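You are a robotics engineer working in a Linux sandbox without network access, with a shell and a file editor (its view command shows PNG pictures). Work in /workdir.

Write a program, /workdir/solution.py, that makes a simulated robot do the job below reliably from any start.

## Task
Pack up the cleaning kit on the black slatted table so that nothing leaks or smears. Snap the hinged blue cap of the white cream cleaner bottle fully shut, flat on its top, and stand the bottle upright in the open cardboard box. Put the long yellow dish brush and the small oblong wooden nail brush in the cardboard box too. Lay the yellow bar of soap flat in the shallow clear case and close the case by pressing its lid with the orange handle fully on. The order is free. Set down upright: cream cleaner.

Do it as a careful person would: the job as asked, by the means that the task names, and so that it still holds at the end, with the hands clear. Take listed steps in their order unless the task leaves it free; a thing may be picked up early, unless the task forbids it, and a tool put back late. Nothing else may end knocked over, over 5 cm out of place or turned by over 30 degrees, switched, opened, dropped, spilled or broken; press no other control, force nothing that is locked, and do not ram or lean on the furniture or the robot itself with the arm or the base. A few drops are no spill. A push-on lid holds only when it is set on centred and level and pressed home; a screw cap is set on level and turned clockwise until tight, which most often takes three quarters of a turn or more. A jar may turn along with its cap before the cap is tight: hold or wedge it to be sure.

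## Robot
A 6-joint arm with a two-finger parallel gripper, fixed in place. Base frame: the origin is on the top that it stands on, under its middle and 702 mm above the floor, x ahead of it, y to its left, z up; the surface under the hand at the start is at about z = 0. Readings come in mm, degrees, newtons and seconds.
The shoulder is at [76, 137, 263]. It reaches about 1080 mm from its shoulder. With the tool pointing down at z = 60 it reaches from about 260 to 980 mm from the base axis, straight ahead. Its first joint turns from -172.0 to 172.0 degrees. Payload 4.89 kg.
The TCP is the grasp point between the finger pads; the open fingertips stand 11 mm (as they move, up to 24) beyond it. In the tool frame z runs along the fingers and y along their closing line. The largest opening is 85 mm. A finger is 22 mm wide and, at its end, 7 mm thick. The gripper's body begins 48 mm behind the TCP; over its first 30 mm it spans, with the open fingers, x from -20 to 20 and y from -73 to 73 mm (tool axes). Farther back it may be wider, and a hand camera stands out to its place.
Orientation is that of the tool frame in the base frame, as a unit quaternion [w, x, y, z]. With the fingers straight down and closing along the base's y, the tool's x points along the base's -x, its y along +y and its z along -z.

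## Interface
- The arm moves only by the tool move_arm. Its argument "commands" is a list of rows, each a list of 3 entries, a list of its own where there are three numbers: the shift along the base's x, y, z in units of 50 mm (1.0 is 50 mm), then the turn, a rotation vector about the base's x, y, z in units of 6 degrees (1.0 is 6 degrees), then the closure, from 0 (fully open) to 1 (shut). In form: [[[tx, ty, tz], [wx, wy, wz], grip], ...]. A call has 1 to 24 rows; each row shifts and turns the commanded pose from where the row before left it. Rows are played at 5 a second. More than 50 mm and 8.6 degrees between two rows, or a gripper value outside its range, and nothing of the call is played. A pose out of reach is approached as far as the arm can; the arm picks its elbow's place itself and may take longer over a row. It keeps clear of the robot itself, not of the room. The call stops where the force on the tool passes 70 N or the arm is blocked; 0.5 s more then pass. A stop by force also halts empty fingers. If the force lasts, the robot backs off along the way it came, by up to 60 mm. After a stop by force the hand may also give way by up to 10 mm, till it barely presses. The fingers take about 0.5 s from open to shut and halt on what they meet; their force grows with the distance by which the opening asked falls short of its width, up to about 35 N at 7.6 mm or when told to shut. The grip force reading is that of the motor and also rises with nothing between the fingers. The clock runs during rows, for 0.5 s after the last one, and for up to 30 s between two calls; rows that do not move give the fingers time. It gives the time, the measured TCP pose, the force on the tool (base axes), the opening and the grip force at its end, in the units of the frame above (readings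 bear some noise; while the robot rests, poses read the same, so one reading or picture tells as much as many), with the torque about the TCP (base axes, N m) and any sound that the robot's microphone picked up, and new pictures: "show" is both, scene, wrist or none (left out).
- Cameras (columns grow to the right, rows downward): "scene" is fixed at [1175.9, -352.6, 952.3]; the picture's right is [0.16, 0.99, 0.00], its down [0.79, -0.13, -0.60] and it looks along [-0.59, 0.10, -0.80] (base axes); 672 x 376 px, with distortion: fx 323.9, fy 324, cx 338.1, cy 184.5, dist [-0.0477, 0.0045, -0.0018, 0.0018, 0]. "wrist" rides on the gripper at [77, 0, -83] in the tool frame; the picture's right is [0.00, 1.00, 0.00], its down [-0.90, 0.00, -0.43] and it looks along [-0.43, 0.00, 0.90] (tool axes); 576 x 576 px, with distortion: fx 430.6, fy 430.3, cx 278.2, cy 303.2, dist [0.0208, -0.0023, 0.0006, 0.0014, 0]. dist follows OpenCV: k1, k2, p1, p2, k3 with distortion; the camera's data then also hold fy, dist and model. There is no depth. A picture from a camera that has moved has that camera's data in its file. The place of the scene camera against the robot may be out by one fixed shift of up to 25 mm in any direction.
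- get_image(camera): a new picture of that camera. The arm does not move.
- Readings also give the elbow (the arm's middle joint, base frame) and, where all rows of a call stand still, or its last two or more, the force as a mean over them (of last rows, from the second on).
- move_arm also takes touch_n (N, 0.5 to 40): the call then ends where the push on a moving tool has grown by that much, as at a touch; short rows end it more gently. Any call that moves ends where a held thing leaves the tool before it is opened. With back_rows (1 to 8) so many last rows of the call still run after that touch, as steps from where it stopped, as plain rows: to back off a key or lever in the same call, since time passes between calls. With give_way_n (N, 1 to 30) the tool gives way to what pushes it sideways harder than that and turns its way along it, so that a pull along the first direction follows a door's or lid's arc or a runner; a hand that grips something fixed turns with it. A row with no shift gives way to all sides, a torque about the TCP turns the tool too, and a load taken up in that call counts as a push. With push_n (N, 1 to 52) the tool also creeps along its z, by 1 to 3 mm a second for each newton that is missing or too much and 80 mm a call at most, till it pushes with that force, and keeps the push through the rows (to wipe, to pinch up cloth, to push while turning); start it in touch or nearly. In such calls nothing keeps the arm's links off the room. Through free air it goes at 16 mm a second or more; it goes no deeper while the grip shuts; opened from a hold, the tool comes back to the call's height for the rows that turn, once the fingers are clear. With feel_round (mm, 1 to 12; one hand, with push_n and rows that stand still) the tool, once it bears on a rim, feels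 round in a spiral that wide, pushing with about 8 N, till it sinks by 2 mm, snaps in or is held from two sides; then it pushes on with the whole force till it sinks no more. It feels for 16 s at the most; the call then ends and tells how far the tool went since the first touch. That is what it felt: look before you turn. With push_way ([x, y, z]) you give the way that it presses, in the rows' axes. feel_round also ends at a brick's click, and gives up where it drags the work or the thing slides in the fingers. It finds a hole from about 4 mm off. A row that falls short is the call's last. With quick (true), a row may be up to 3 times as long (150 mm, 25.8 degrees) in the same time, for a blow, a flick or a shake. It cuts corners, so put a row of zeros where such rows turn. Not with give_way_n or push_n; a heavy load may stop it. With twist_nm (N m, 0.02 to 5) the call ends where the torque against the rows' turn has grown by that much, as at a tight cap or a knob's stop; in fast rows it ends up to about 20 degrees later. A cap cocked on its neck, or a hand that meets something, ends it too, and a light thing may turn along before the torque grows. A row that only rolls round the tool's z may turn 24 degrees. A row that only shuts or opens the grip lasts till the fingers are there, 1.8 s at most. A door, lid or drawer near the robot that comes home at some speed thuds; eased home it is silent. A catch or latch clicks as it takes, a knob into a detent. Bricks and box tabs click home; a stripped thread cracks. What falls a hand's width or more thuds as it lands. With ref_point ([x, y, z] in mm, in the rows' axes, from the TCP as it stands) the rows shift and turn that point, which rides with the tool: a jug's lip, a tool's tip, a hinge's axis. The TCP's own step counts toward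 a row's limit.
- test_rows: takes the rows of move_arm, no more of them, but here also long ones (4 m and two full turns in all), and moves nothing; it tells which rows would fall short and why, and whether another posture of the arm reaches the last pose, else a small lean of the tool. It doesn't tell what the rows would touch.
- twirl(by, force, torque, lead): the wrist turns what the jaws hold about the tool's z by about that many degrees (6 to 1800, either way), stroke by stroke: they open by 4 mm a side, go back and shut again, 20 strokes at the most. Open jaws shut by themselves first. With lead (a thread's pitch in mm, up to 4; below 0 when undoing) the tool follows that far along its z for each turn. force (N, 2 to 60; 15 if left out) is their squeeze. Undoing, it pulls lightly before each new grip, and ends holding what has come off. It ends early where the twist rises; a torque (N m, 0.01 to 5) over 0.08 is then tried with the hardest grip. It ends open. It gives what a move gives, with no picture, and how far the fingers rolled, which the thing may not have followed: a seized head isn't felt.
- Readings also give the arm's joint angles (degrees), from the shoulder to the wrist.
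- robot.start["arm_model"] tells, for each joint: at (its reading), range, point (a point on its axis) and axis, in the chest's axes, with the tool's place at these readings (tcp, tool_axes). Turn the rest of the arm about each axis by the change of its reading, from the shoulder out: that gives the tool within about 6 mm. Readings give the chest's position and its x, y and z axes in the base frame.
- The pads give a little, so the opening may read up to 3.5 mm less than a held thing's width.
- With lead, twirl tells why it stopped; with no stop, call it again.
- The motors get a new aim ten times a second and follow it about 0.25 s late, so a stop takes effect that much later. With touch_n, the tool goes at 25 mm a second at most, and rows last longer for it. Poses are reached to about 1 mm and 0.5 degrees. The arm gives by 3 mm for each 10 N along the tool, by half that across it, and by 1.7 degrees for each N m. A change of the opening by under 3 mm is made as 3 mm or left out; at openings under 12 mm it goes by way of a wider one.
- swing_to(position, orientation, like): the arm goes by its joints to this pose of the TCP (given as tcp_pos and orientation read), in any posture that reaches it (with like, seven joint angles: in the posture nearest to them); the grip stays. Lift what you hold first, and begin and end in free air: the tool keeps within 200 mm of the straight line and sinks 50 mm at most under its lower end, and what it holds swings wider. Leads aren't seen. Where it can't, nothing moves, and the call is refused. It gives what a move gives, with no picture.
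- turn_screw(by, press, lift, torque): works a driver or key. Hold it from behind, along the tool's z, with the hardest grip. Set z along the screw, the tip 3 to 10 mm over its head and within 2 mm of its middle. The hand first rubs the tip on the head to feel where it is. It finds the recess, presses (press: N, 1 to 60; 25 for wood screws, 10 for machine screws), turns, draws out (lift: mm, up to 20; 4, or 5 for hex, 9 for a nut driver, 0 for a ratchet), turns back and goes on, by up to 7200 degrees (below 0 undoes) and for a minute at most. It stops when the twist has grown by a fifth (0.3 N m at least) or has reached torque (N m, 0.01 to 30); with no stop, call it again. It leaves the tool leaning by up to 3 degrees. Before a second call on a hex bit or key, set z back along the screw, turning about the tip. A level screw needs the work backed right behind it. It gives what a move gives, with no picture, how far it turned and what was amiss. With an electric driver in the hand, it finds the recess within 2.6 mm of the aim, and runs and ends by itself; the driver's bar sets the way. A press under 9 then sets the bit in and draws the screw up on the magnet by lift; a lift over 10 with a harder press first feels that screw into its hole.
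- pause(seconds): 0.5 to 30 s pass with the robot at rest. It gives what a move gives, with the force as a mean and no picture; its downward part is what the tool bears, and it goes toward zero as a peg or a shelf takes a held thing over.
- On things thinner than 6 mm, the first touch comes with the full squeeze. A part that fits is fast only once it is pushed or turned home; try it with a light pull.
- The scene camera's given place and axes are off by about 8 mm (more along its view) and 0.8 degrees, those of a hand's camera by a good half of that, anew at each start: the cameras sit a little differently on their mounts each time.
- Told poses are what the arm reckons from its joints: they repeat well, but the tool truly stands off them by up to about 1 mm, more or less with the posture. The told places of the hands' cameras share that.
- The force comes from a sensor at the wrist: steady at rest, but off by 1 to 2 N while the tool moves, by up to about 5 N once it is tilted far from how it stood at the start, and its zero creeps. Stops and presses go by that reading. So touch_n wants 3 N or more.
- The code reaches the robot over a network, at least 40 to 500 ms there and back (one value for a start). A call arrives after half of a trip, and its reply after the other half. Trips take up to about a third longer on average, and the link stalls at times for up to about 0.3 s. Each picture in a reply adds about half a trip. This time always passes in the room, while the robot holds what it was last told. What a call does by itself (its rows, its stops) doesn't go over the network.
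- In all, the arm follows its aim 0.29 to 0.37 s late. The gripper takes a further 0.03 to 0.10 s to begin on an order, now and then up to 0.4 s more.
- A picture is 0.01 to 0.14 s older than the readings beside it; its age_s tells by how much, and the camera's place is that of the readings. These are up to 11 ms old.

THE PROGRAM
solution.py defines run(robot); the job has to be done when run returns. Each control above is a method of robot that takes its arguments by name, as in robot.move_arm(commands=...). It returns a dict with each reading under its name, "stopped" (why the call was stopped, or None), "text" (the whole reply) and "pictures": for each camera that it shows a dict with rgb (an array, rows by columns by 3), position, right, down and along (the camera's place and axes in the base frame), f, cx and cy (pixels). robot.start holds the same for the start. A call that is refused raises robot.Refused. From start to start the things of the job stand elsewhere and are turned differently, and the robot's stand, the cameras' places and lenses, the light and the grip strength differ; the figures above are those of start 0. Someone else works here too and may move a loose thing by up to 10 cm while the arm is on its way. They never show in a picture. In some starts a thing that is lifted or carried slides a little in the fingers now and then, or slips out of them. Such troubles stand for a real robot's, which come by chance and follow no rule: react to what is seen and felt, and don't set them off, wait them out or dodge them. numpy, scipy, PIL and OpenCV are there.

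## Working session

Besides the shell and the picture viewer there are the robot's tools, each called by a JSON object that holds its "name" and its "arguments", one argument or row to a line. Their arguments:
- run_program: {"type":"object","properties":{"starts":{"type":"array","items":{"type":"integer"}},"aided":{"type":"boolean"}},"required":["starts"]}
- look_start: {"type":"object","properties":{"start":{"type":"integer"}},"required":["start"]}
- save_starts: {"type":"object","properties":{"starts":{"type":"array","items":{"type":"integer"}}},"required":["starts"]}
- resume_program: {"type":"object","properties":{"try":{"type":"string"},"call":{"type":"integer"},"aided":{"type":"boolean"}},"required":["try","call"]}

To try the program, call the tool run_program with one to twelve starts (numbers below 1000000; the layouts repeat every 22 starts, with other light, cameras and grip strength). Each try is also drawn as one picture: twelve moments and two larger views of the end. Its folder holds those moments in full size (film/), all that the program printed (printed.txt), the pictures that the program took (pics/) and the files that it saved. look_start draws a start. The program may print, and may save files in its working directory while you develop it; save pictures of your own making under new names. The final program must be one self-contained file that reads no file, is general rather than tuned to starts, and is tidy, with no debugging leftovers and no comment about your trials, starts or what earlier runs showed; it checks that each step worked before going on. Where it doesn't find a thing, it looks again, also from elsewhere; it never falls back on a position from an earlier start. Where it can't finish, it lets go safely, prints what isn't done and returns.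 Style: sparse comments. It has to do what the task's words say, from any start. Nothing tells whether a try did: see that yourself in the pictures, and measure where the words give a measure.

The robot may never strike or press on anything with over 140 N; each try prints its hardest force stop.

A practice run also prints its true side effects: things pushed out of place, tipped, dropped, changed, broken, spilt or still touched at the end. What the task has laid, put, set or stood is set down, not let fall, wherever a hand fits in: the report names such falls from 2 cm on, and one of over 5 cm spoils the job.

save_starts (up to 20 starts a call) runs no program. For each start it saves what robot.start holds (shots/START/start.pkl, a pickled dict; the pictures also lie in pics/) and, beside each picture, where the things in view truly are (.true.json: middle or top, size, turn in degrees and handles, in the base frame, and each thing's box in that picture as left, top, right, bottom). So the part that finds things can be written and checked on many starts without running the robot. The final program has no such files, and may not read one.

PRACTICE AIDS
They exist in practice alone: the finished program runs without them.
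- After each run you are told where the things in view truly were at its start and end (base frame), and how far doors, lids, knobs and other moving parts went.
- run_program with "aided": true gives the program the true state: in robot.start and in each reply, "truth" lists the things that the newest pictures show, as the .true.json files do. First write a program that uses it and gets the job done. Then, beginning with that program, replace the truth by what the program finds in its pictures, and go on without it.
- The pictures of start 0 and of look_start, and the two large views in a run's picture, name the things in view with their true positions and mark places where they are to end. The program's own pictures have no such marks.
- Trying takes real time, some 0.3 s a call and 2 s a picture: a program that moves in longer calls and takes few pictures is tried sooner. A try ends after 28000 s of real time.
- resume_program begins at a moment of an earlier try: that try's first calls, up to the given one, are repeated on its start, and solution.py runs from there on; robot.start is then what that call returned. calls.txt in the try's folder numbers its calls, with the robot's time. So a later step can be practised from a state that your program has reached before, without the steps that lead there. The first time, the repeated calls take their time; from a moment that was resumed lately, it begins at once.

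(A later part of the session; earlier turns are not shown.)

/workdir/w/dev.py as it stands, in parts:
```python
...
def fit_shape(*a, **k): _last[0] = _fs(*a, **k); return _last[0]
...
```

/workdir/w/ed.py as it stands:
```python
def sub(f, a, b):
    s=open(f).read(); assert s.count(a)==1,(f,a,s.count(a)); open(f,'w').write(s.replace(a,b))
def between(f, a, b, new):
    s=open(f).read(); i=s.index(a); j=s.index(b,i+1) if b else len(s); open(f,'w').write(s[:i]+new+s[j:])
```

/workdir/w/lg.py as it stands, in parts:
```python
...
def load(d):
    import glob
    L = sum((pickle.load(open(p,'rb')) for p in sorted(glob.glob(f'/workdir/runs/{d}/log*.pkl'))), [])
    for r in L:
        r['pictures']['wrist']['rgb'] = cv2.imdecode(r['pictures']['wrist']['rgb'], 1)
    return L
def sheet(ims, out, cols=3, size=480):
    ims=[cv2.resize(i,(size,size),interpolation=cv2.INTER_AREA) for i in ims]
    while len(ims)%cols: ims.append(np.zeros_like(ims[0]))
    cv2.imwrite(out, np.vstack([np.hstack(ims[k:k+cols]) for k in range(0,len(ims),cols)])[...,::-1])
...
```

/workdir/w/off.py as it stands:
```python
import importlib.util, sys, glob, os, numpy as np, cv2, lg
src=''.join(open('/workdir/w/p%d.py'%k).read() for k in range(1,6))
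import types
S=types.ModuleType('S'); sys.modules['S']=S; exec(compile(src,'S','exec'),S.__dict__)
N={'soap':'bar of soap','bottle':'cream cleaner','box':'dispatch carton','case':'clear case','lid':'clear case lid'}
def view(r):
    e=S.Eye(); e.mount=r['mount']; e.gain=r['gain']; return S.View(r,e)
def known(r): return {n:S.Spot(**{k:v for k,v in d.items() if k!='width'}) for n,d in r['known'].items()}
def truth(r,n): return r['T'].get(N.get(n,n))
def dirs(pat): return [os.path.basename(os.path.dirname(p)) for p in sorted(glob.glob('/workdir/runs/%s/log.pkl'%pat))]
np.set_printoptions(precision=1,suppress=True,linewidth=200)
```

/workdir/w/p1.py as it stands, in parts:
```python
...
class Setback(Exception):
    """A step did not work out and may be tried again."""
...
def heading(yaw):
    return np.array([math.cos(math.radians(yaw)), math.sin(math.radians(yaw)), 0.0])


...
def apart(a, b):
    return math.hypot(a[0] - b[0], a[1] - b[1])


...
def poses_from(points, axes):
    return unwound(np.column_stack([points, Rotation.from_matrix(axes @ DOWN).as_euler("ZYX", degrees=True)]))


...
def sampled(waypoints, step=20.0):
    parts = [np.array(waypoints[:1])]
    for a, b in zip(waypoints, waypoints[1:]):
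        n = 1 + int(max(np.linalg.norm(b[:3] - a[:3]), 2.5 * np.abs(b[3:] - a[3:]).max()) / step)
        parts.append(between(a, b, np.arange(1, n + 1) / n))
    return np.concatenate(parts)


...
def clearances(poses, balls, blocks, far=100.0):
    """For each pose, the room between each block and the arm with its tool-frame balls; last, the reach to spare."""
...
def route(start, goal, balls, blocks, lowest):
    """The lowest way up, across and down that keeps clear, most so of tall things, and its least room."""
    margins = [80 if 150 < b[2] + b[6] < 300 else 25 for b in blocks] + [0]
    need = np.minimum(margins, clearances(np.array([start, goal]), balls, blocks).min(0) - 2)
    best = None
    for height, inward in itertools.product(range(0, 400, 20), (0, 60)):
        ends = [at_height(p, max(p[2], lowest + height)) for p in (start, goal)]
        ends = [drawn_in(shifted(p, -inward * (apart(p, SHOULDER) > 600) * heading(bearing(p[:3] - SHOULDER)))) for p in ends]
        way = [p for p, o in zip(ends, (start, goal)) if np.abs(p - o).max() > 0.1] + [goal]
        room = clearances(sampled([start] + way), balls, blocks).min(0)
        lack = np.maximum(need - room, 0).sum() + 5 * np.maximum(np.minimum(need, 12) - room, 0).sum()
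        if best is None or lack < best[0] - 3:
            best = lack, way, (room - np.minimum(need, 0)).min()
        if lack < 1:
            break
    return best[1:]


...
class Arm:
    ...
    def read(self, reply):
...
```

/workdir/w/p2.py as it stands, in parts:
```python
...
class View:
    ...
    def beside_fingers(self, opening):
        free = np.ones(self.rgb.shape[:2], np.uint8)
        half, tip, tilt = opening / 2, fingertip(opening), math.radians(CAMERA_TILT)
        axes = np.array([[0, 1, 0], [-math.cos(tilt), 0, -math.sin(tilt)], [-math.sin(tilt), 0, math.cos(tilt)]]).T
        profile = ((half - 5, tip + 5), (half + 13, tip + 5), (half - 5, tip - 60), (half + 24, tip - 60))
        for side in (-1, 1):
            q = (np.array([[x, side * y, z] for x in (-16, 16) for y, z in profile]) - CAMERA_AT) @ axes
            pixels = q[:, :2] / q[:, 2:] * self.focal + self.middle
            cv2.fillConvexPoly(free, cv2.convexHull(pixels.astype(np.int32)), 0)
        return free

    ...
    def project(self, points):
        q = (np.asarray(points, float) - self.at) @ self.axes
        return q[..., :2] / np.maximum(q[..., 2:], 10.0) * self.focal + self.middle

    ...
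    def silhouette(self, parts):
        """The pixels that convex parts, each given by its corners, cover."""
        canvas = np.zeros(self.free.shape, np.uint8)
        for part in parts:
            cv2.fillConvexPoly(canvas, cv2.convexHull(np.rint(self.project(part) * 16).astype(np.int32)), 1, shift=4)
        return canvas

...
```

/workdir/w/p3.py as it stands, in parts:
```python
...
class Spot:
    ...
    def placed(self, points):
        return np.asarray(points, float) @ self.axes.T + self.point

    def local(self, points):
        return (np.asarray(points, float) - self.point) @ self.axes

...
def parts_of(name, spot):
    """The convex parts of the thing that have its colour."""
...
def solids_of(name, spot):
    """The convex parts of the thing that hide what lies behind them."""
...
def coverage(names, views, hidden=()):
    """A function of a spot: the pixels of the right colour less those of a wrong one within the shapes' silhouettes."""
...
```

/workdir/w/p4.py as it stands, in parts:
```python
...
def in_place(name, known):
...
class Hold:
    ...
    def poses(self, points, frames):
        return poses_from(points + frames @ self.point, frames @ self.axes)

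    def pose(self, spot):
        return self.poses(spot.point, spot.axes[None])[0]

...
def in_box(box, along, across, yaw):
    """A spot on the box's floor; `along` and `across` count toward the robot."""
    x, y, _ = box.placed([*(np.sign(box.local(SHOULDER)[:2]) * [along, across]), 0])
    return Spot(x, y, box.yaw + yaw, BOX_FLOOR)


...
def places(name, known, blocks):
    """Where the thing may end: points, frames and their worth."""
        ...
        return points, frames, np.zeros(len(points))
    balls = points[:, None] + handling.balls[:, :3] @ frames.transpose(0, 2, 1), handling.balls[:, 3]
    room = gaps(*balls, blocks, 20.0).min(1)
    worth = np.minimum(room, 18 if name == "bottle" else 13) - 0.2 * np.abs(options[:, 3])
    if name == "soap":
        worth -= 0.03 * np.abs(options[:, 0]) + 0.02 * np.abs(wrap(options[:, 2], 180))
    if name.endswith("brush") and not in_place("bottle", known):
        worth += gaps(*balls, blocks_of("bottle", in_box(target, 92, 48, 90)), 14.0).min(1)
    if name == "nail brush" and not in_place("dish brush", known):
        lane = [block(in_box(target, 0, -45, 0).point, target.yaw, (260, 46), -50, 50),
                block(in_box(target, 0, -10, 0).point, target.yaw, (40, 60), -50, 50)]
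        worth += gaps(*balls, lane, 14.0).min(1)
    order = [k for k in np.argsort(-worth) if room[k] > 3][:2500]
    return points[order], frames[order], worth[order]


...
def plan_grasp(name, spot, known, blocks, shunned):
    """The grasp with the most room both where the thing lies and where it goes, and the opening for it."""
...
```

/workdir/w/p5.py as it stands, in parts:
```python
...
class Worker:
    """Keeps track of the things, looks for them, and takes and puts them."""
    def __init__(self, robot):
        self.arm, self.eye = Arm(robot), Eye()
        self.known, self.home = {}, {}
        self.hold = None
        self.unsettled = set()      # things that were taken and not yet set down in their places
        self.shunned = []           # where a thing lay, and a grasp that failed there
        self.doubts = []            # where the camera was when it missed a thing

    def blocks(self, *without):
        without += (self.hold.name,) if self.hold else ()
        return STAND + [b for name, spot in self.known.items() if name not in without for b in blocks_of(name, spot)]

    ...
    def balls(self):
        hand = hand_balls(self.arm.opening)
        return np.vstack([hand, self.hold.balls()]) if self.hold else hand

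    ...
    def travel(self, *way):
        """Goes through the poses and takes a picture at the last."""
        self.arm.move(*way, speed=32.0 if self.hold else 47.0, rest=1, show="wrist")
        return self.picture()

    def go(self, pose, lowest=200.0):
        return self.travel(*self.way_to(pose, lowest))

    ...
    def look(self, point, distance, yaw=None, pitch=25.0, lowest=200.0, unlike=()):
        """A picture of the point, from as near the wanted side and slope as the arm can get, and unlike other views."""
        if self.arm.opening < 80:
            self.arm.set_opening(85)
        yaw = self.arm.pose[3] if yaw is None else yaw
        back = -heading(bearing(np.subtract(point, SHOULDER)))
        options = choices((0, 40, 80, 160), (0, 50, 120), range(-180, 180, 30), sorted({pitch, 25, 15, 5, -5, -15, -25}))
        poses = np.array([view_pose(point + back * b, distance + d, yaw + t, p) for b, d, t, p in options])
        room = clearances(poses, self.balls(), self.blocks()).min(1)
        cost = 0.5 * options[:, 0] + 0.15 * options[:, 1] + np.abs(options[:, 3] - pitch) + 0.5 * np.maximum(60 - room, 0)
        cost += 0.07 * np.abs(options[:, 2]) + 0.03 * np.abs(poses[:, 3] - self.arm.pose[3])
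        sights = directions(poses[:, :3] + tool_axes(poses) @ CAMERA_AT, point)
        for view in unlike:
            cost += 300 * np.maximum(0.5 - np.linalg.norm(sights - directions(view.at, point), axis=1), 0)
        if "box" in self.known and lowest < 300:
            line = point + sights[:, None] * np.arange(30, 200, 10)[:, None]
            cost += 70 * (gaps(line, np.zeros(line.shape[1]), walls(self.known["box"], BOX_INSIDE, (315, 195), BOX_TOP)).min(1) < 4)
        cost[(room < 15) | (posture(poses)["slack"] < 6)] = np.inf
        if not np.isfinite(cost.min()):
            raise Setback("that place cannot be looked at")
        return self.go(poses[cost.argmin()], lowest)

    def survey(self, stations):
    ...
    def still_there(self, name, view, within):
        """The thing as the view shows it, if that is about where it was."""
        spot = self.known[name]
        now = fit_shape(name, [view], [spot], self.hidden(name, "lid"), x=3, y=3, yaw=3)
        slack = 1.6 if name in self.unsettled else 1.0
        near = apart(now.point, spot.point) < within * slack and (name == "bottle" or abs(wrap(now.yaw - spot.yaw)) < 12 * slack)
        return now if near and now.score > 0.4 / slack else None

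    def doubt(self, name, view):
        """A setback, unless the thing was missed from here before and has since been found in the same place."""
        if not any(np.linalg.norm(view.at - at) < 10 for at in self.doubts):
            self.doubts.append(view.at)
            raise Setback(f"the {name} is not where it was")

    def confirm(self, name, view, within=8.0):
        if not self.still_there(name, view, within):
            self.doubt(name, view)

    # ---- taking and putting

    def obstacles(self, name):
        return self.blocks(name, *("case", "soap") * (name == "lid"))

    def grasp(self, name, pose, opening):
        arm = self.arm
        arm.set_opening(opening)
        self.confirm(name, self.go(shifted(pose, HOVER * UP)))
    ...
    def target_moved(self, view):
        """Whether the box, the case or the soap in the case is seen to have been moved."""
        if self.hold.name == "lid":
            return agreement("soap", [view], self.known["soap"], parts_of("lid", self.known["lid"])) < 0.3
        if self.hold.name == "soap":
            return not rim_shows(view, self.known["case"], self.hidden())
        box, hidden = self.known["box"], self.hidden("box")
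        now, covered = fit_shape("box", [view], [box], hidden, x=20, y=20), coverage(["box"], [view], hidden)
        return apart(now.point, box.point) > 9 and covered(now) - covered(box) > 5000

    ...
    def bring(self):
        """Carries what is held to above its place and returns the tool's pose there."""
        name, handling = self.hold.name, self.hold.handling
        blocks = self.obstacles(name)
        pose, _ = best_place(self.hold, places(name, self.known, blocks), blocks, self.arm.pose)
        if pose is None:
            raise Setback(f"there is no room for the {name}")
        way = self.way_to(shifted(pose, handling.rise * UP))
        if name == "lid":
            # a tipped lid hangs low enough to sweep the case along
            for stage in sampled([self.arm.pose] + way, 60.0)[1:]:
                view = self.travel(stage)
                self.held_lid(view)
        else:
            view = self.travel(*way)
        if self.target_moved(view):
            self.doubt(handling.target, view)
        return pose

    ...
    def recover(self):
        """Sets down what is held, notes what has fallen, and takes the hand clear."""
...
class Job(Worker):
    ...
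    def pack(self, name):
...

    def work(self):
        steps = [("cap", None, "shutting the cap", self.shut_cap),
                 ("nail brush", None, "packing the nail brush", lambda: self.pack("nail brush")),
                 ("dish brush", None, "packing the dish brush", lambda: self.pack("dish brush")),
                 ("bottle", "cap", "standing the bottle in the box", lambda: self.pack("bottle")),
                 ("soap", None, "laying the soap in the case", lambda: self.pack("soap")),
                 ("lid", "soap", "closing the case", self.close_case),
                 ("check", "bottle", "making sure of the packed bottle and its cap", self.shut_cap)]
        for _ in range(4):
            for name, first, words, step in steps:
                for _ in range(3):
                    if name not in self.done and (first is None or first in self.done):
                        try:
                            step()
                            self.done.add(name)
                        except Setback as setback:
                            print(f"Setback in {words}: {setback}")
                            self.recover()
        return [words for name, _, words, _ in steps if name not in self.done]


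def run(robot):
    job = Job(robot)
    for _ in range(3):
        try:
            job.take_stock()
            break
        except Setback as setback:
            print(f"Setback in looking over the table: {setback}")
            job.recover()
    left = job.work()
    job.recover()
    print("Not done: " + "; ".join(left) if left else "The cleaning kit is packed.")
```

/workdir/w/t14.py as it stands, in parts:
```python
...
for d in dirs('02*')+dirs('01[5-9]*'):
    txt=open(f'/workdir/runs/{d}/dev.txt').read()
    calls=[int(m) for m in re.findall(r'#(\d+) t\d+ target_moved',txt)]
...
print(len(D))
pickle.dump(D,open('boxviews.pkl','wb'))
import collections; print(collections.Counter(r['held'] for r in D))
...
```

View /workdir/w/sheet.png

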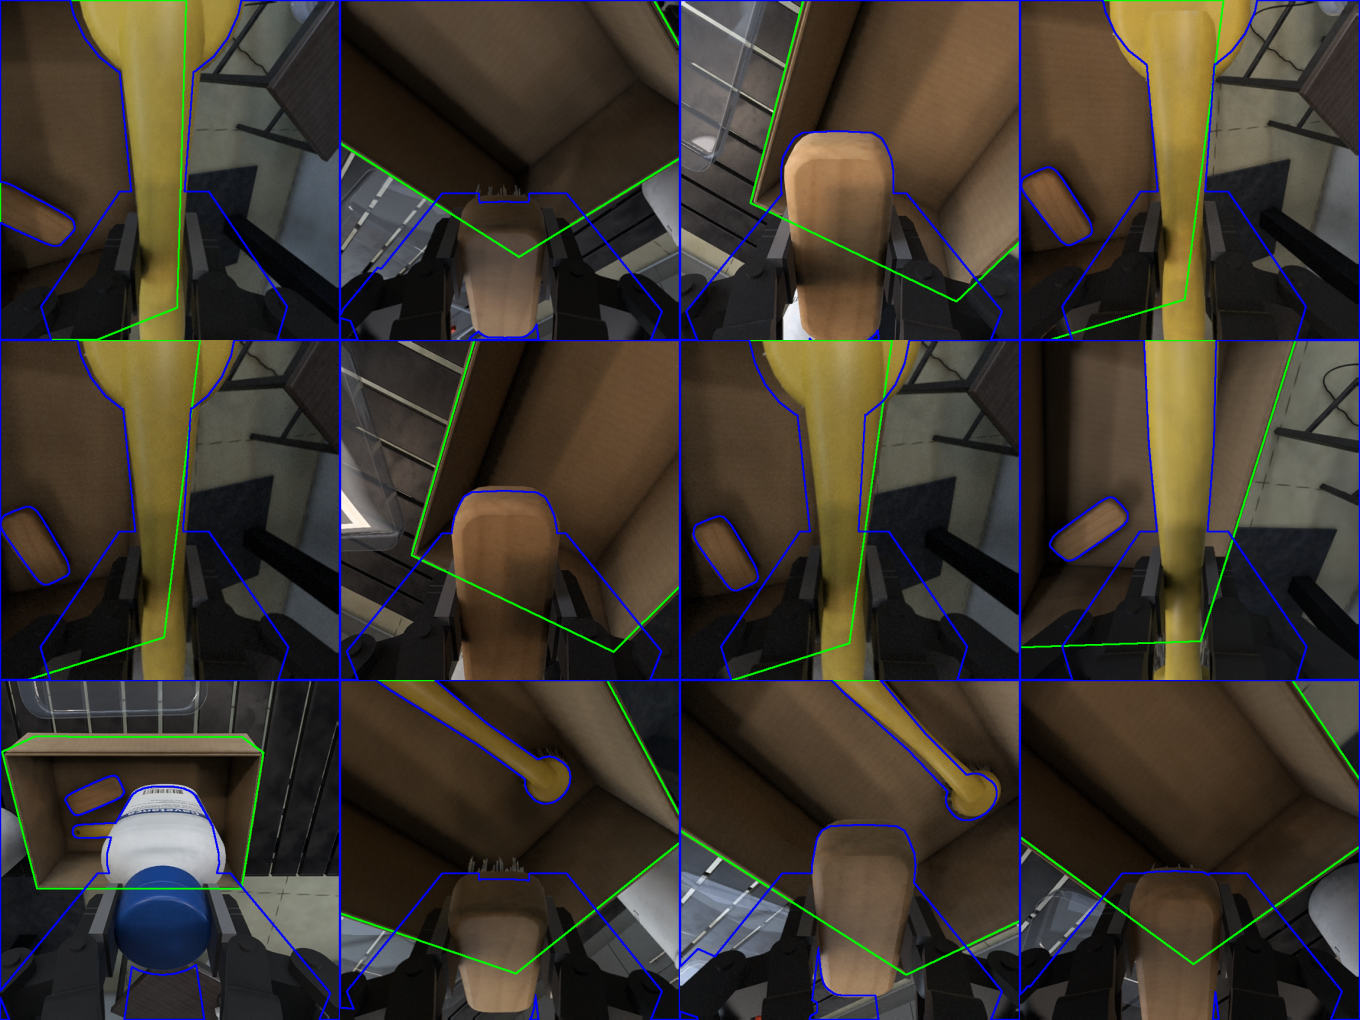

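```bash
cd /workdir/w && cp p?.py old/ && python - <<'E'
from ed import *
sub('p2.py',"(half - 5, tip - 60), (half + 24, tip - 60))","(half - 5, tip - 60), (half + 24, tip - 60), (half / 2 + 58, -46))")
E
cat > t15.py <<'E'
from off import *
import pickle
from dataclasses import replace
D=pickle.load(open('boxviews.pkl','rb'))
rng=np.random.default_rng(0)
def stat(v,K,box):
    K=dict(K); K['box']=box
    hid=[p for n,s in K.items() if n!='box' for p in S.solids_of(n,s)]
    now=S.fit_shape('box',[v],[box],hid,x=20,y=20); cov=S.coverage(['box'],[v],hid)
    return S.apart(now.point,box.point),cov(now)-cov(box)
T=[];P=[];ims=[]
for r in D:
    v=view(r); K=known(r)
    a=stat(v,K,K['box']); T.append(a)
    if a[1]>2500: print(r['run'],r['call'],r['held'],np.round(a))
    for _ in range(3):
        d=rng.uniform(50,100)*S.heading(rng.uniform(0,360)); b=K['box']
        P.append(stat(v,K,replace(b,x=b.x+d[0],y=b.y+d[1])))
    im=v.rgb.copy(); cs,_=cv2.findContours(v.free,1,1); cv2.drawContours(im,cs,-1,(0,0,255),2); ims.append(np.clip(im*1.6,0,255).astype(np.uint8))
T=np.array(T);P=np.array(P)
for d,g in ((9,5000),(20,5000),(20,8000),(25,4000),(9,8000),(9,10000)):
    print(d,g,'false',((T[:,0]>d)&(T[:,1]>g)).sum(),'of',len(T),'hit',((P[:,0]>d)&(P[:,1]>g)).mean())
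lg.sheet(ims[:8],'sheet.png',4,300)
E
time python t15.py
```

```text
023_start24 90 bottle [  18. 6379.]
023_start24 125 bottle [  19. 6733.]
023_start24 160 bottle [  19. 7211.]
023_start25 83 bottle [  18. 5027.]
023_start26 65 dish brush [  20. 3910.]
9 5000 false 4 of 53 hit 0.8930817610062893
20 5000 false 0 of 53 hit 0.8805031446540881
20 8000 false 0 of 53 hit 0.8301886792452831
25 4000 false 0 of 53 hit 0.8679245283018868
9 8000 false 0 of 53 hit 0.8427672955974843
9 10000 false 0 of 53 hit 0.8427672955974843
real	0m9.943s
user	0m9.686s
sys	0m0.463s
```

View /workdir/w/sheet.png

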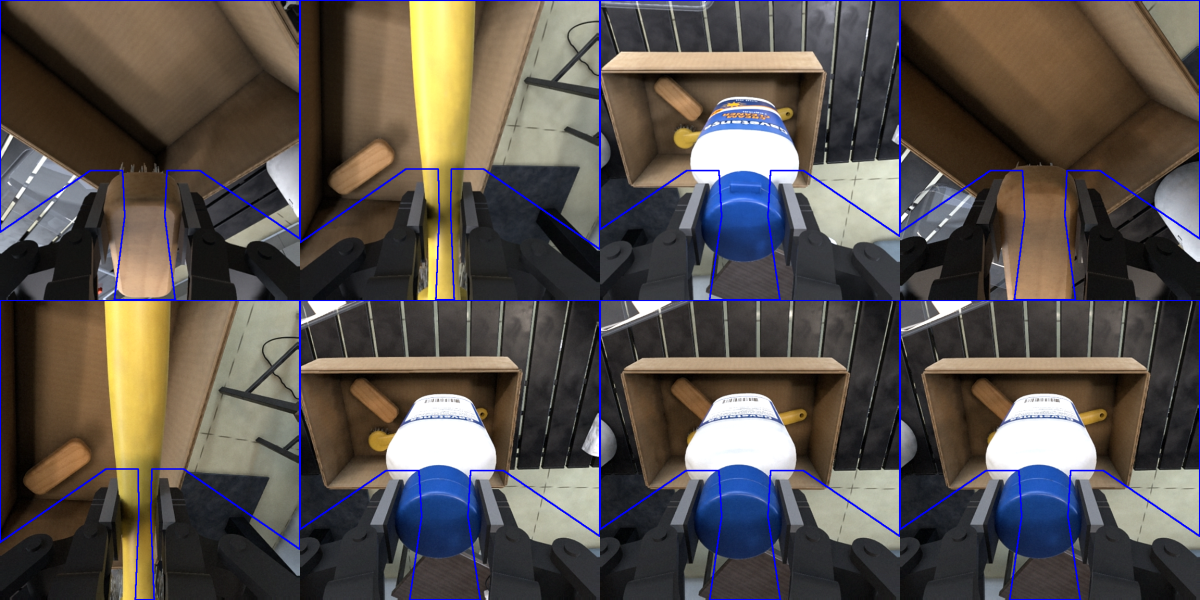

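```bash
cd /workdir/w && python - <<'E'
from ed import *
sub('p2.py',"(half / 2 + 58, -46))","(half / 2 + 53, -46))")
sub('p5.py',"apart(now.point, box.point) > 9 and","apart(now.point, box.point) > 25 and")
sub('p5.py',"""        self.doubts = []            # where the camera was when it missed a thing""","""        self.doubts = []            # what was missed, and where""")
between('p5.py',"    def doubt(self, name, view):","    # ---- taking and putting",'''    def doubt(self, name, where):
        """A setback, unless the thing was missed just so before and has since been found in the same place."""
        if not any(name == other and np.linalg.norm(where - there) < 10 for other, there in self.doubts):
            self.doubts.append((name, where))
            raise Setback(f"the {name} is not where it was")

    def confirm(self, name, view, within=8.0):
        if not self.still_there(name, view, within):
            self.doubt(name, view.at)

''')
sub('p5.py',"self.doubt(handling.target, view)","self.doubt(f\"{handling.target} for the {name}\", self.known[handling.target].point)")
sub('p5.py','''        if not np.isfinite(cost.min()):
            raise Setback("that place cannot be looked at")
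        return self.go(poses[cost.argmin()], lowest)
''','''        for k in [k for k in np.argsort(cost)[:36:3] if np.isfinite(cost[k])]:
            way, room = route(self.arm.pose, poses[k], self.balls(), self.blocks(), lowest)
            if room >= 0:
                return self.travel(*way)
        raise Setback("that place cannot be looked at")
''')
E
cat > t16.py <<'E'
from off import *
L=lg.load('023_start35')
r=[r for r in L if r['call']<=127][-1]; K=known(r); print(r['call'],r['tcp_pos'])
from scipy.spatial.transform import Rotation
w,x,y,z=r['orientation']; pose=S.poses_from([r['tcp_pos']],Rotation.from_quat([x,y,z,w]).as_matrix()[None])[0]; print(pose)
class A: pass
W=S.Worker.__new__(S.Worker); W.known=K; W.hold=None; W.arm=A(); W.arm.pose=pose; W.arm.opening=85
W.travel=lambda *way: print('way',way)
_r=S.route
def route(*a):
    out=_r(*a); print('route to',a[1],'room',out[1], S.clearances(S.sampled([a[0]]+out[0]),a[2],a[3]).min(0)); return out
S.route=route
W.look(K['case'].placed([0,0,34]),330,pose[3]+180)
L=lg.load('023_start30'); K=known(L[-1]); 
for n,s in K.items(): print(n,np.round([s.x,s.y,s.z,s.yaw]), K['box'].local(s.point))
print(K['box'].local(S.SHOULDER))
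W.known=K
name='dish brush'
def t(K):
    W.known=K; bl=W.obstacles(name); o=S.places(name,K,bl); print('places',len(o[0]))
    try: print(S.plan_grasp(name,K[name],K,bl,[]))
    except S.Setback as e: print(e)
t(K)
K2=dict(K); K2['bottle']=S.in_box(K['box'],92,48,90); t(K2)
K2=dict(K); K2['bottle']=S.in_box(K['box'],102,56,90); t(K2)
del K2['bottle']; t(K2)
E
python t16.py
```

```text
127 [863.4, -309.4, 297.1]
[ 863.4 -309.4  297.1   83.    25.1   -0.1]
route to [ 839.  -365.7  256.2 -127.    25.     0. ] room -86.53202125744451 [100.  100.  100.  100.  100.  100.  100.  100.  100.  100.  100.  100.  100.  100.  100.  100.  100.  100.  100.  -86.5]
route to [ 862.1 -308.7  256.2   83.    25.     0. ] room 100.0 [100. 100. 100. 100. 100. 100. 100. 100. 100. 100. 100. 100. 100. 100. 100. 100. 100. 100. 100. 100.]
way (array([ 862.1, -308.7,  256.2,   83. ,   25. ,    0. ]),)
box [763. -17.   0. -52.] [0. 0. 0.]
bottle [726.  32.   6.  93.] [-61.1   1.3   6. ]
lid [ 671. -318.   42.  -45.] [ 180.3 -257.    41.9]
soap [ 671. -317.    4.  -74.] [ 179.6 -256.1    4. ]
dish brush [ 175. -378.    0.  141.] [ -77.2 -685.5    0. ]
nail brush [794. -93.   6. 151.] [ 78.5 -21.8   6. ]
case [ 672. -317.    0.  135.] [ 180.2 -256.3    0. ]
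[-445.8 -543.8  263. ]
places 5
there is no room to move the dish brush
places 314
(array([ 169.4, -373.5,   36.2, -218.6,  -30. ,    0. ]), 50)
places 333
(array([ 168.7, -372.9,   35.1, -218.6,  -20. ,    0. ]), 50)
places 350
(array([ 167.1, -371.6,   32. ,  -38.6,    0. ,    0. ]), 50)
```

```bash
cd /workdir/w && python - <<'E'
from ed import *
sub('p1.py',"    for height, inward in itertools.product(range(0, 400, 20), (0, 60)):",
 "    for height, inward in [*itertools.product(range(0, 400, 20), (0, 60)), *itertools.product(range(0, 400, 40), (200,))]:")
sub('p4.py','''    if name == "nail brush" and not in_place("dish brush", known):
''','''    if name == "bottle" and not (in_place("dish brush", known) and in_place("nail brush", known)):
        worth -= 0.3 * np.linalg.norm(points - in_box(target, 102, 56, 90).point, axis=1)
    if name == "nail brush" and not in_place("dish brush", known):
''')
between('p5.py',"    def work(self):","def run(robot):",'''    def work(self):
        steps = {"cap": ("shutting the cap", self.shut_cap),
                 "nail brush": ("packing the nail brush", lambda: self.pack("nail brush")),
                 "dish brush": ("packing the dish brush", lambda: self.pack("dish brush")),
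                 "bottle": ("standing the bottle in the box", lambda: self.pack("bottle")),
                 "soap": ("laying the soap in the case", lambda: self.pack("soap")),
                 "lid": ("closing the case", self.close_case),
                 "check": ("making sure of the packed bottle and its cap", self.shut_cap)}
        for round_ in range(5):
            # once the bottle stands in the box, the hand has little room there
            brushes = {"nail brush", "dish brush"} if round_ < 2 else set()
            first = {"bottle": {"cap"} | brushes, "lid": {"soap"}, "check": {"bottle"}}
            for (name, (words, step)), _ in itertools.product(steps.items(), range(3)):
                if name not in self.done and first.get(name, set()) <= self.done:
                    try:
                        step()
                        self.done.add(name)
                    except Setback as setback:
                        print(f"Setback in {words}: {setback}")
                        self.recover()
        return [words for name, (words, _) in steps.items() if name not in self.done]


''')
E
python t16.py 2>&1 | head -4; grep -n "" /workdir/runs/023_start28/dev.txt | sed -n 1,70p | cut -c1-210
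```

```text
127 [863.4, -309.4, 297.1]
[ 863.4 -309.4  297.1   83.    25.1   -0.1]
route to [ 839.  -365.7  256.2 -127.    25.     0. ] room 100.0 [100. 100. 100. 100. 100. 100. 100. 100. 100. 100. 100. 100. 100. 100. 100. 100. 100. 100. 100. 100.]
way (array([ 676.8, -237.5,  297.1,   83. ,   25.1,   -0.1]), array([ 658. , -280.7,  256.2, -127. ,   25. ,    0. ]), array([ 839. , -365.7,  256.2, -127. ,   25. ,    0. ]))
1:#10 t40 take_stock [ 4.1 -5.3  3.5  0.  -0.1 -0.1] box 0.91 bottle 0.91 lid 0.88 soap 0.89 dish brush 0.93 nail brush 0.90 case 0.88
2:#11 t50 search bottle (540.0 20.0 0.0 y127.8 p-0 r-0 sw111 s0.96) err[-0.  0.  0.] 
3:#13 t54 still_there bottle True d=[-0.   0.6] dyaw -0.7 s0.85 err[-0.  0.  0.]
4:#15 t60 still_there bottle True d=[0.5 0.9] dyaw -1.3 s0.93 err[-0.  0.  0.]
5:      #24 ['heard: click']  [538.4  23.3 238.8] open 0.0
6:#27 t81 press snapped True z 238.8
7:#30 t88 search bottle (540.3 20.2 0.0 y126.2 p-0 r-0 sw0 s0.91) err[0.3 0.2 0. ] 
8:#30 t88 shut_cap DONE height 7.7 T[540.0, 20.0, 103.0] y-142.0 t0 cap-0.0
9:#31 t91 search box (807.2 -85.1 0.0 y-44.9 p-0 r-0 sw0 s0.97) err[1.2 2.9 0. ] 
10:#32 t94 search nail brush (422.6 -112.5 0.0 y28.5 p0 r0 sw0 s0.97) err[-0.4 -0.5  0. ] 
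11:#35 t104 still_there nail brush True d=[ 0. -0.] dyaw -0.3 s1.00 err[-0.4 -0.5  0. ]
12:#38 t111 still_there nail brush True d=[-0.7  0.2] dyaw -0.3 s0.89 err[-0.4 -0.5  0. ]
13:#40 t115 grasp nail brush open 35.6 pose [ 422.3 -112.5   27.    28.7    0.3   -0.5] local [-0.3  0.1 27. ]
14:#43 t124 target_moved no
15:#43 t124 bring [ 846.7 -155.3   34.8  -22.3    0.3  -12.5] held err[-0.4  0.9  2.6] T[847.0, -158.0, 206.0] y-22.0 t13
16:#46 t135 lower 3.2
17:      moved nail brush [847.0, -158.0, 26.0] -> [847.0, -157.0, 23.0] -22.0 -22.0 t 0 tcp [ 847.2 -155.2   38.1]
18:#52 t145 still_there nail brush True d=[1.3 3.6] dyaw 0.2 s0.99 err[-1.9 -3.6  0. ]
19:#52 t145 pack nail brush DONE T[847.0, -157.0, 23.0] y-22.0 t0
20:#54 t151 search box (805.8 -84.6 0.0 y135.1 p-0 r-0 sw0 s0.96) err[-0.2  3.4  0. ] 
21:#55 t156 search dish brush (278.7 -393.8 0.0 y-53.1 p0 r0 sw0 s0.90) err[-1.3 -0.8  0. ] 
22:#57 t161 still_there dish brush True d=[2.3 0.2] dyaw 0.0 s0.99 err[-1.3 -0.8  0. ]
23:#60 t168 still_there dish brush True d=[4.1 0.1] dyaw -0.1 s0.99 err[-1.3 -0.8  0. ]
24:#62 t172 grasp dish brush open 18.4 pose [ 284.7 -401.2   33.3  -53.3   -9.6    0.2] local [ 9.5  0.4 33.3]
25:      #64 [] stopped in row 9: the held thing left the tool; the commande [ 285.  -401.1  232.7] open 0.0
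26:  !! #64 bring [] it slipped out of the fingers
27:  !! #64 pack ['dish brush'] it slipped out of the fingers
28:#71 t190 search box (805.6 -85.7 0.0 y135.1 p-0 r-0 sw0 s0.96) err[-0.4  2.3  0. ] 
29:#74 t201 search_anyhow dish brush (185.3 -331.9 4.3 y109.5 p1 r-75 sw0 s0.71) err[ 1.1  7.8 -2.4] T[166.0, -346.0, 12.0] y-70.0 t142
30:#77 t214 search_anyhow dish brush (185.9 -333.1 7.4 y-55.2 p-1 r86 sw0 s0.74) err[ 3.5  1.5 -3.3] T[166.0, -346.0, 12.0] y-70.0 t142
31:#80 t229 search_anyhow dish brush (185.0 -330.8 4.7 y-55.2 p0 r81 sw0 s0.72) err[ 2.7  4.  -4.2] T[166.0, -346.0, 12.0] y-70.0 t142
32:#83 t239 still_there dish brush True d=[1.1 0.1] dyaw -0.2 s0.82 err[ 2.7  4.  -4.2]
33:#88 t248 still_there dish brush False d=[22.3 -0.2] dyaw -0.0 s0.72 err[ 2.7  4.  -4.2]
34:  !! #88 grasp ['dish brush'] the dish brush is not where it was
35:  !! #88 pick ['dish brush'] the dish brush is not where it was
36:  !! #88 pack ['dish brush'] the dish brush is not where it was
37:#98 t268 search box (805.9 -85.4 0.0 y135.1 p-0 r-0 sw0 s0.97) err[-0.1  2.6  0. ] 
38:#101 t280 search_anyhow dish brush (185.6 -332.3 5.7 y108.5 p-1 r-82 sw0 s0.71) err[ 0.8  7.4 -3.5] T[166.0, -346.0, 12.0] y-70.0 t142
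39:#103 t288 still_there dish brush True d=[ 3.5 -0.1] dyaw 1.7 s0.61 err[ 0.8  7.4 -3.5]
40:#108 t297 still_there dish brush False d=[16.   0.3] dyaw 0.5 s0.61 err[ 0.8  7.4 -3.5]
41:  !! #108 grasp ['dish brush'] the dish brush is not where it was
42:  !! #108 pick ['dish brush'] the dish brush is not where it was
43:  !! #108 pack ['dish brush'] the dish brush is not where it was
44:#118 t317 search box (806.0 -85.4 0.0 y135.0 p-0 r-0 sw0 s0.96) err[-0.   2.6  0. ] 
45:#119 t320 search bottle (540.1 19.6 0.0 y126.8 p-0 r-0 sw0 s0.88) err[ 0.1 -0.4  0. ] 
46:#122 t330 still_there bottle True d=[ 0.4 -0.1] dyaw -0.3 s0.96 err[ 0.1 -0.4  0. ]
47:#127 t339 still_there bottle True d=[-0.3 -0.3] dyaw 2.1 s0.92 err[ 0.1 -0.4  0. ]
48:#129 t343 grasp bottle open 39.6 pose [540.5  19.7 210.  126.6  -0.1  -0.1] local [ -0.1  -0.4 210. ]
49:#131 t350 target_moved no
50:#131 t350 bring [759.7 -64.  216.  134.8  -0.1  -0.1] held err[ 0.3 -0.7  0.3] T[759.0, -63.0, 268.0] y-133.0 t0 cap0.4
51:#134 t360 lower 0.1
52:#140 t370 still_there bottle True d=[2.2 0.1] dyaw -1.3 s0.99 err[ 0.3 -0.5  0. ]
53:#140 t370 pack bottle DONE T[761.0, -64.0, 109.0] y-134.0 t0 cap0.0
54:#142 t376 search case (635.4 -345.7 0.0 y150.5 p0 r0 sw0 s0.77) err[ 0.4 -0.7  0. ] 
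55:#143 t380 search soap (372.3 -259.5 0.0 y-155.7 p0 r0 sw0 s0.97) err[ 0.3 -0.5  0. ] 
56:#146 t391 still_there soap True d=[ 1.2 -0.3] dyaw -0.3 s0.98 err[ 0.3 -0.5  0. ]
57:#151 t400 still_there soap True d=[ 2.2 -0.6] dyaw -1.4 s0.88 err[ 0.3 -0.5  0. ]
58:#153 t404 grasp soap open 54.0 pose [ 373.4 -259.7   27.4 -155.8   -0.1   -0.1] local [-0.9  0.6 27.4]
59:#155 t410 target_moved no
60:#155 t410 bring [ 636.3 -346.3   31.4 -179.6   -0.1   -0.1] held err[ 0.4  0.4 -0.2] T[635.0, -346.0, 65.0] y-179.0 t4
61:#157 t415 lower 0.3
62:#163 t425 still_there soap True d=[1.  2.1] dyaw -0.1 s0.98 err[0.4 1.5 0. ]
63:#163 t425 pack soap DONE T[635.0, -347.0, 19.0] y-179.0 t0
64:#165 t440 search case (634.8 -345.8 0.0 y150.5 p0 r0 sw0 s0.95) err[-0.2 -0.8  0. ] 
65:#166 t442 search soap (635.4 -347.6 4.0 y-179.6 p0 r0 sw0 s0.95) err[ 0.4 -0.6  0. ] 
66:#168 t449 search case (635.2 -346.1 0.0 y150.6 p0 r0 sw0 s0.96) err[ 0.2 -1.1  0. ] 
67:#169 t453 search lid (567.1 -580.1 14.0 y-44.9 p-0 r-4 sw0 s0.96) err[ 1.8 -0.4  0. ] 
68:#172 t460 still_there lid True d=[-0.5  0.5] dyaw -0.1 s0.97 err[ 1.8 -0.4  0. ]
69:#177 t469 still_there lid True d=[-0.4  0.5] dyaw -0.1 s0.95 err[ 1.8 -0.4  0. ]
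70:#180 t475 grasp lid open 10.1 pose [ 548.8 -598.2   35.8  -44.8    0.    -3.9] local [ -0.2 -27.3  19.9]
```

```bash
cd /workdir/w && cat > t17.py <<'E'
from off import *
L=lg.load('023_start28'); ims=[]
K=known([r for r in L if r['call']==83][0])
for r in L:
    if r['call'] in (75,76,77,78,79,80,83,88):
        v=view(r); im=v.rgb.copy()
        cs,_=cv2.findContours(v.silhouette(S.parts_of('dish brush',K['dish brush'])),0,1); cv2.drawContours(im,cs,-1,(255,0,0),1)
        if r['call']<83:
            c=v.project(K['dish brush'].point).astype(int); x,y=np.clip(c-160,0,576-320); im=im[y:y+320,x:x+320]
        ims.append(im)
print(truth(r,'dish brush'))
lg.sheet(ims,'sheet.png',4,400)
E
python t17.py
```

```text
{'name': 'dish brush', 'centre': [832.0, -41.0, 19.0], 'size': [250.0, 50.0, 39.0], 'yaw': -45.0, 'tilt': 138, 'foot_top_z': [-25.0, 63.0], 'handles': [[789.0, 8.0, 17.0]]}
```

View /workdir/w/sheet.png

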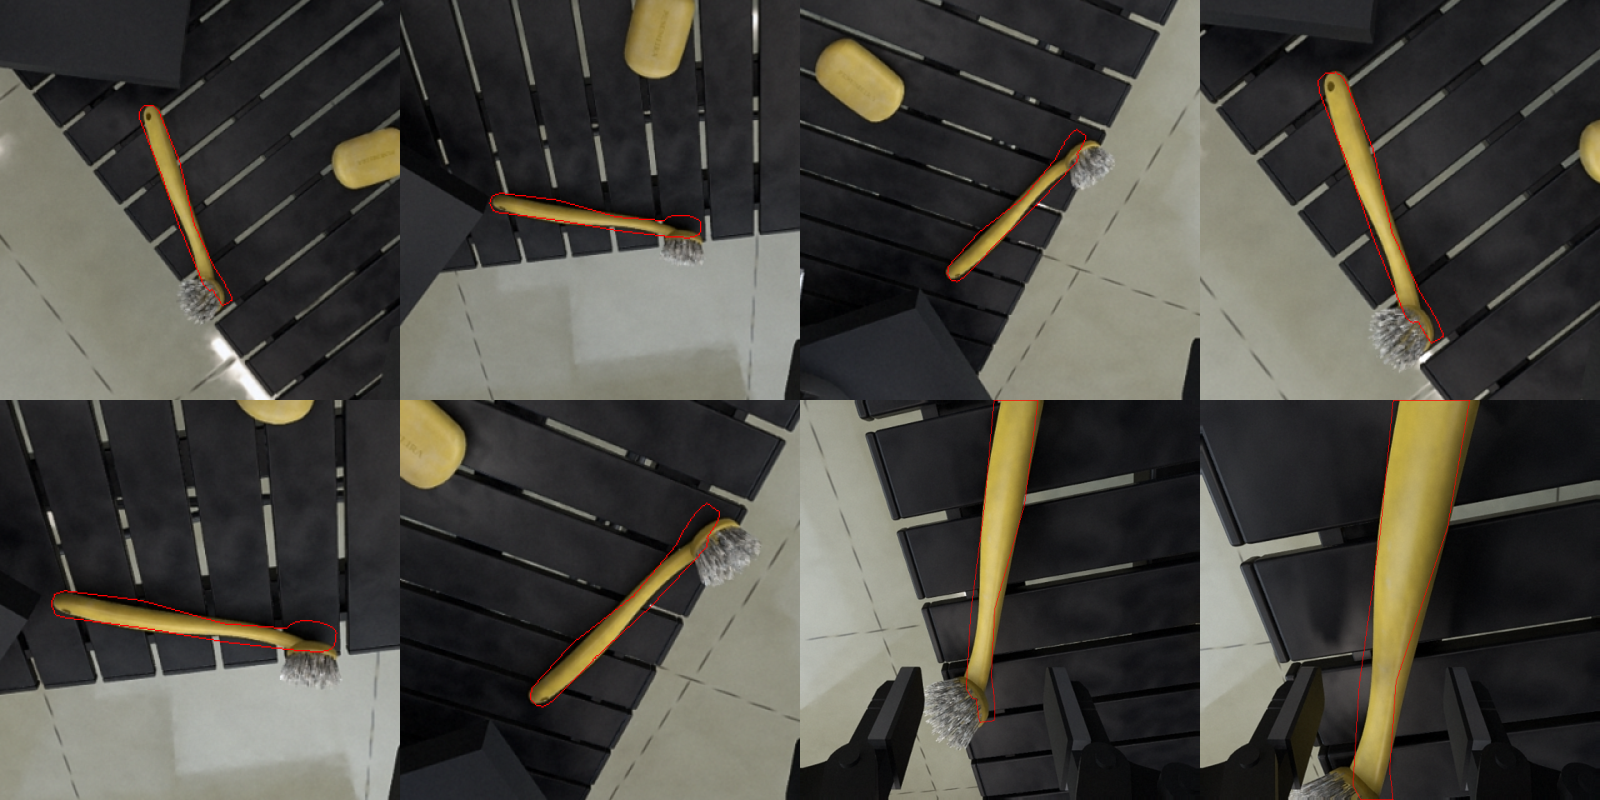

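```bash
cd /workdir/w && cat > t18.py <<'E'
from off import *
import re,pickle
D=[]
for d in dirs('0*'):
    try: txt=open(f'/workdir/runs/{d}/dev.txt').read()
    except: continue
    hits=re.findall(r'#(\d+) t\d+ search_anyhow (dish brush|nail brush)',txt)
    if not hits: continue
    L=lg.load(d); last=None
    for c,n in hits:
        k=[i for i,r in enumerate(L) if r['call']==int(c)]
        if not k or 'mount' not in L[k[0]]: continue
        k=k[0]; t=truth(L[k],n)
        if not t or (last and np.linalg.norm(np.subtract(last,t['centre']))<3 and t.get('tilt',0)<10): continue
        last=t['centre']
        D.append((d,int(c),n,L[k-2:k+1]))
pickle.dump(D,open('fallen.pkl','wb'))
for d,c,n,R in D: t=truth(R[-1],n); print(d,c,n,t['centre'],t['yaw'],t.get('tilt'),[int(r['tcp_pos'][2]) for r in R])
E
python t18.py
```

```text
022_start16 70 dish brush [403.0, -410.0, 19.0] -61.0 0 [362, 332, 332]
023_start26 88 dish brush [268.0, -404.0, 20.0] 139.0 0 [362, 333, 332]
023_start27 51 nail brush [707.0, -157.0, 18.0] 56.0 90 [362, 333, 333]
023_start28 74 dish brush [166.0, -346.0, 12.0] -70.0 142 [362, 332, 333]
023_start28 77 dish brush [166.0, -346.0, 12.0] -70.0 142 [521, 471, 471]
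023_start28 80 dish brush [166.0, -346.0, 12.0] -70.0 142 [361, 332, 333]
023_start28 101 dish brush [166.0, -346.0, 12.0] -70.0 142 [361, 333, 333]
023_start28 234 dish brush [166.0, -346.0, 12.0] -70.0 142 [362, 332, 332]
023_start28 251 dish brush [190.0, -332.0, 13.0] -58.0 138 [362, 333, 333]
023_start28 271 dish brush [190.0, -332.0, 13.0] -58.0 138 [362, 333, 332]
023_start30 67 dish brush [170.0, -377.0, 19.0] 141.0 3 [362, 332, 333]
023_start30 285 dish brush [174.0, -379.0, 19.0] 141.0 3 [362, 333, 332]
023_start31 88 dish brush [182.0, -377.0, 20.0] 83.0 0 [361, 333, 332]
```

```bash
cd /workdir/w && ls /workdir/runs | tr '\n' ' '; echo; ls /workdir/runs/019* /workdir/runs/020* | head -30; grep -h "anyhow" /workdir/runs/0[12]*/dev.txt | grep brush | cut -c1-170 | head -40
```

```text
003_start0 004_start0 005_start0 006_start0 007_start0 008_start0 009_start0 010_start0 011_start17 012_start1 012_start13 013_start11 013_start14 013_start17 013_start18 013_start19 013_start2 013_start3 013_start5 013_start8 013_start9 014_start0 015_start0 016_start1 016_start2 016_start3 016_start4 016_start5 016_start6 016_start7 016_start8 017_start4 018_start4 019_start2 020_start0 020_start11 021_start1 021_start10 021_start12 021_start15 022_start16 022_start20 022_start21 023_start23 023_start24 023_start25 023_start26 023_start27 023_start28 023_start29 023_start30 023_start31 023_start35 
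/workdir/runs/019_start2:
calls.txt
film.png
printed.txt
solution.py

/workdir/runs/020_start0:
calls.txt
dev.txt
film.png
log.pkl
printed.txt
solution.py

/workdir/runs/020_start11:
calls.txt
dev.txt
film.png
log.pkl
printed.txt
solution.py
#52 t136 search_anyhow nail brush (437.0 -268.4 52.8 y42.7 p-3 r177 sw0 s1.00) err[-1.9 -0.5 18.8] T[440.0, -268.0, 17.0] y-138.0 t0
#96 t237 search_anyhow dish brush (765.0 75.7 7.6 y-23.0 p-0 r8 sw0 s0.98) err[-0.   0.2  1.4] T[764.0, 73.0, 26.0] y-24.0 t0
#54 t155 search_anyhow nail brush (764.5 -179.2 30.6 y125.6 p1 r107 sw0 s0.98) err[-14.2 -10.8   7.6] T[792.0, -159.0, 18.0] y126.0 t90
#66 t180 search_anyhow nail brush (766.1 -179.9 27.3 y126.7 p-2 r105 sw0 s0.99) err[-12.8 -11.    4.9] T[792.0, -159.0, 18.0] y126.0 t90
#99 t260 search_anyhow dish brush (769.1 -241.3 30.8 y142.5 p-7 r157 sw0 s0.72) err[-1.9 -5.6  0.5] T[774.0, -228.0, 12.0] y133.0 t142
#102 t272 search_anyhow dish brush (762.2 -252.3 8.5 y-47.9 p0 r-78 sw0 s0.75) err[  2.7 -11.2   0.5] T[774.0, -228.0, 12.0] y133.0 t142
#105 t284 search_anyhow dish brush (764.3 -252.2 3.5 y-48.0 p-1 r-75 sw0 s0.72) err[  4.6 -11.2  -3.3] T[774.0, -228.0, 12.0] y133.0 t142
#117 t310 search_anyhow dish brush (763.8 -252.2 6.8 y-47.8 p0 r-78 sw0 s0.74) err[  4.3 -11.1  -1.1] T[774.0, -228.0, 12.0] y133.0 t142
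#335 t875 search_anyhow nail brush (772.1 -186.4 34.0 y124.6 p-1 r102 sw0 s0.97) err[-15.2  -8.9  12.6] T[801.0, -168.0, 18.0] y125.0 t90
#347 t900 search_anyhow nail brush (815.6 -156.6 20.8 y-55.1 p-6 r78 sw0 s0.97) err[0.8 2.2 6.4] T[801.0, -168.0, 18.0] y125.0 t90
#359 t926 search_anyhow nail brush (772.5 -186.8 31.7 y124.6 p2 r108 sw0 s0.97) err[-15.1  -9.7   8.5] T[801.0, -168.0, 18.0] y125.0 t90
#371 t952 search_anyhow dish brush (764.2 -252.6 4.9 y-47.7 p0 r-77 sw0 s0.76) err[  4.7 -11.5  -2.6] T[774.0, -228.0, 12.0] y133.0 t142
#383 t978 search_anyhow dish brush (762.3 -251.8 6.4 y-48.3 p-2 r-80 sw0 s0.76) err[  3.  -10.6  -2.2] T[774.0, -228.0, 12.0] y133.0 t142
#395 t1004 search_anyhow dish brush (762.8 -252.1 7.3 y-48.2 p-1 r-81 sw0 s0.76) err[  3.4 -10.9  -1.5] T[774.0, -228.0, 12.0] y133.0 t142
#407 t1029 search_anyhow nail brush (773.6 -188.0 28.0 y125.9 p-1 r104 sw0 s0.99) err[-14.  -10.3   5.9] T[801.0, -168.0, 18.0] y125.0 t90
#419 t1055 search_anyhow nail brush (773.4 -187.6 27.9 y125.6 p-0 r104 sw0 s0.99) err[-14.2 -10.    5.6] T[801.0, -168.0, 18.0] y125.0 t90
#431 t1079 search_anyhow nail brush (773.5 -187.2 27.6 y125.5 p1 r105 sw0 s0.99) err[-14.1  -9.7   5.3] T[801.0, -168.0, 18.0] y125.0 t90
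#443 t1104 search_anyhow dish brush (764.4 -251.9 2.9 y-47.8 p0 r-74 sw0 s0.76) err[  4.6 -10.9  -3.6] T[774.0, -228.0, 12.0] y133.0 t142
#455 t1130 search_anyhow dish brush (763.2 -252.2 5.3 y-48.1 p-1 r-80 sw0 s0.76) err[  3.9 -11.   -3.4] T[774.0, -228.0, 12.0] y133.0 t142
#467 t1156 search_anyhow dish brush (762.1 -251.5 7.1 y-48.6 p-2 r-83 sw0 s0.76) err[  3.  -10.3  -2.4] T[774.0, -228.0, 12.0] y133.0 t142
#50 t138 search_anyhow nail brush (610.7 -269.3 8.2 y122.8 p0 r-18 sw0 s0.98) err[1.3 1.9 3.4] T[605.0, -274.0, 21.0] y-57.0 t0
#133 t331 search_anyhow dish brush (100.7 -258.3 -45.8 y-15.9 p-69 r-96 sw0 s0.49) err[-116.1    9.3  -66.5] T[224.0, -249.0, 20.0] y176.0 t0
#136 t347 search_anyhow dish brush (224.2 -252.8 1.7 y177.5 p-0 r11 sw0 s0.87) err[0.5 0.1 1.3] T[224.0, -249.0, 20.0] y176.0 t0
#140 t364 search_anyhow dish brush (225.2 -248.8 0.0 y176.5 p0 r0 sw0 s0.82) err[1.2 0.2 0. ] T[224.0, -249.0, 20.0] y176.0 t0
#70 t187 search_anyhow dish brush (402.5 -411.0 0.0 y-61.1 p0 r0 sw0 s0.99) err[-0.5 -1.   1. ] T[403.0, -410.0, 19.0] y-61.0 t0
#88 t222 search_anyhow dish brush (268.7 -403.7 0.0 y139.1 p0 r0 sw0 s0.99) err[0.7 0.3 0. ] T[268.0, -404.0, 20.0] y139.0 t0
#121 t300 search_anyhow dish brush (268.0 -405.6 0.0 y138.9 p0 r0 sw0 s0.99) err[0.  0.4 0. ] T[268.0, -406.0, 20.0] y139.0 t0
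#51 t139 search_anyhow nail brush (689.2 -149.7 20.3 y56.9 p-4 r78 sw0 s0.97) err[-4. -2.  6.] T[707.0, -157.0, 18.0] y56.0 t90
#74 t201 search_anyhow dish brush (185.3 -331.9 4.3 y109.5 p1 r-75 sw0 s0.71) err[ 1.1  7.8 -2.4] T[166.0, -346.0, 12.0] y-70.0 t142
#77 t214 search_anyhow dish brush (185.9 -333.1 7.4 y-55.2 p-1 r86 sw0 s0.74) err[ 3.5  1.5 -3.3] T[166.0, -346.0, 12.0] y-70.0 t142
#80 t229 search_anyhow dish brush (185.0 -330.8 4.7 y-55.2 p0 r81 sw0 s0.72) err[ 2.7  4.  -4.2] T[166.0, -346.0, 12.0] y-70.0 t142
#101 t280 search_anyhow dish brush (185.6 -332.3 5.7 y108.5 p-1 r-82 sw0 s0.71) err[ 0.8  7.4 -3.5] T[166.0, -346.0, 12.0] y-70.0 t142
#234 t586 search_anyhow dish brush (185.7 -330.7 6.6 y-55.3 p0 r82 sw0 s0.73) err[ 3.4  4.1 -2.7] T[166.0, -346.0, 12.0] y-70.0 t142
#251 t638 search_anyhow dish brush (194.5 -327.3 27.0 y-60.3 p-6 r153 sw0 s0.74) err[-2.6 -1.5 -3.6] T[190.0, -332.0, 13.0] y-58.0 t138
#271 t688 search_anyhow dish brush (198.2 -326.0 25.0 y-59.0 p-5 r141 sw0 s0.79) err[-1.9 -1.6 -3.5] T[190.0, -332.0, 13.0] y-58.0 t138
#67 t191 search_anyhow dish brush (170.7 -376.1 0.0 y141.0 p0 r0 sw0 s0.97) err[0.7 0.9 1. ] T[170.0, -377.0, 19.0] y141.0 t3
#103 t278 search_anyhow dish brush (169.5 -374.3 0.0 y141.1 p0 r0 sw0 s0.98) err[0.5 0.7 0. ] T[169.0, -375.0, 20.0] y141.0 t4
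#285 t703 search_anyhow dish brush (175.0 -378.0 0.0 y141.4 p0 r0 sw0 s0.98) err[1. 1. 1.] T[174.0, -379.0, 19.0] y141.0 t3
#297 t733 search_anyhow dish brush (175.2 -378.2 0.0 y141.5 p0 r0 sw0 s0.98) err[1.2 0.8 1. ] T[174.0, -379.0, 19.0] y141.0 t3
#309 t762 search_anyhow dish brush (174.7 -377.6 0.0 y141.4 p0 r0 sw0 s0.98) err[0.7 1.4 1. ] T[174.0, -379.0, 19.0] y141.0 t3
```

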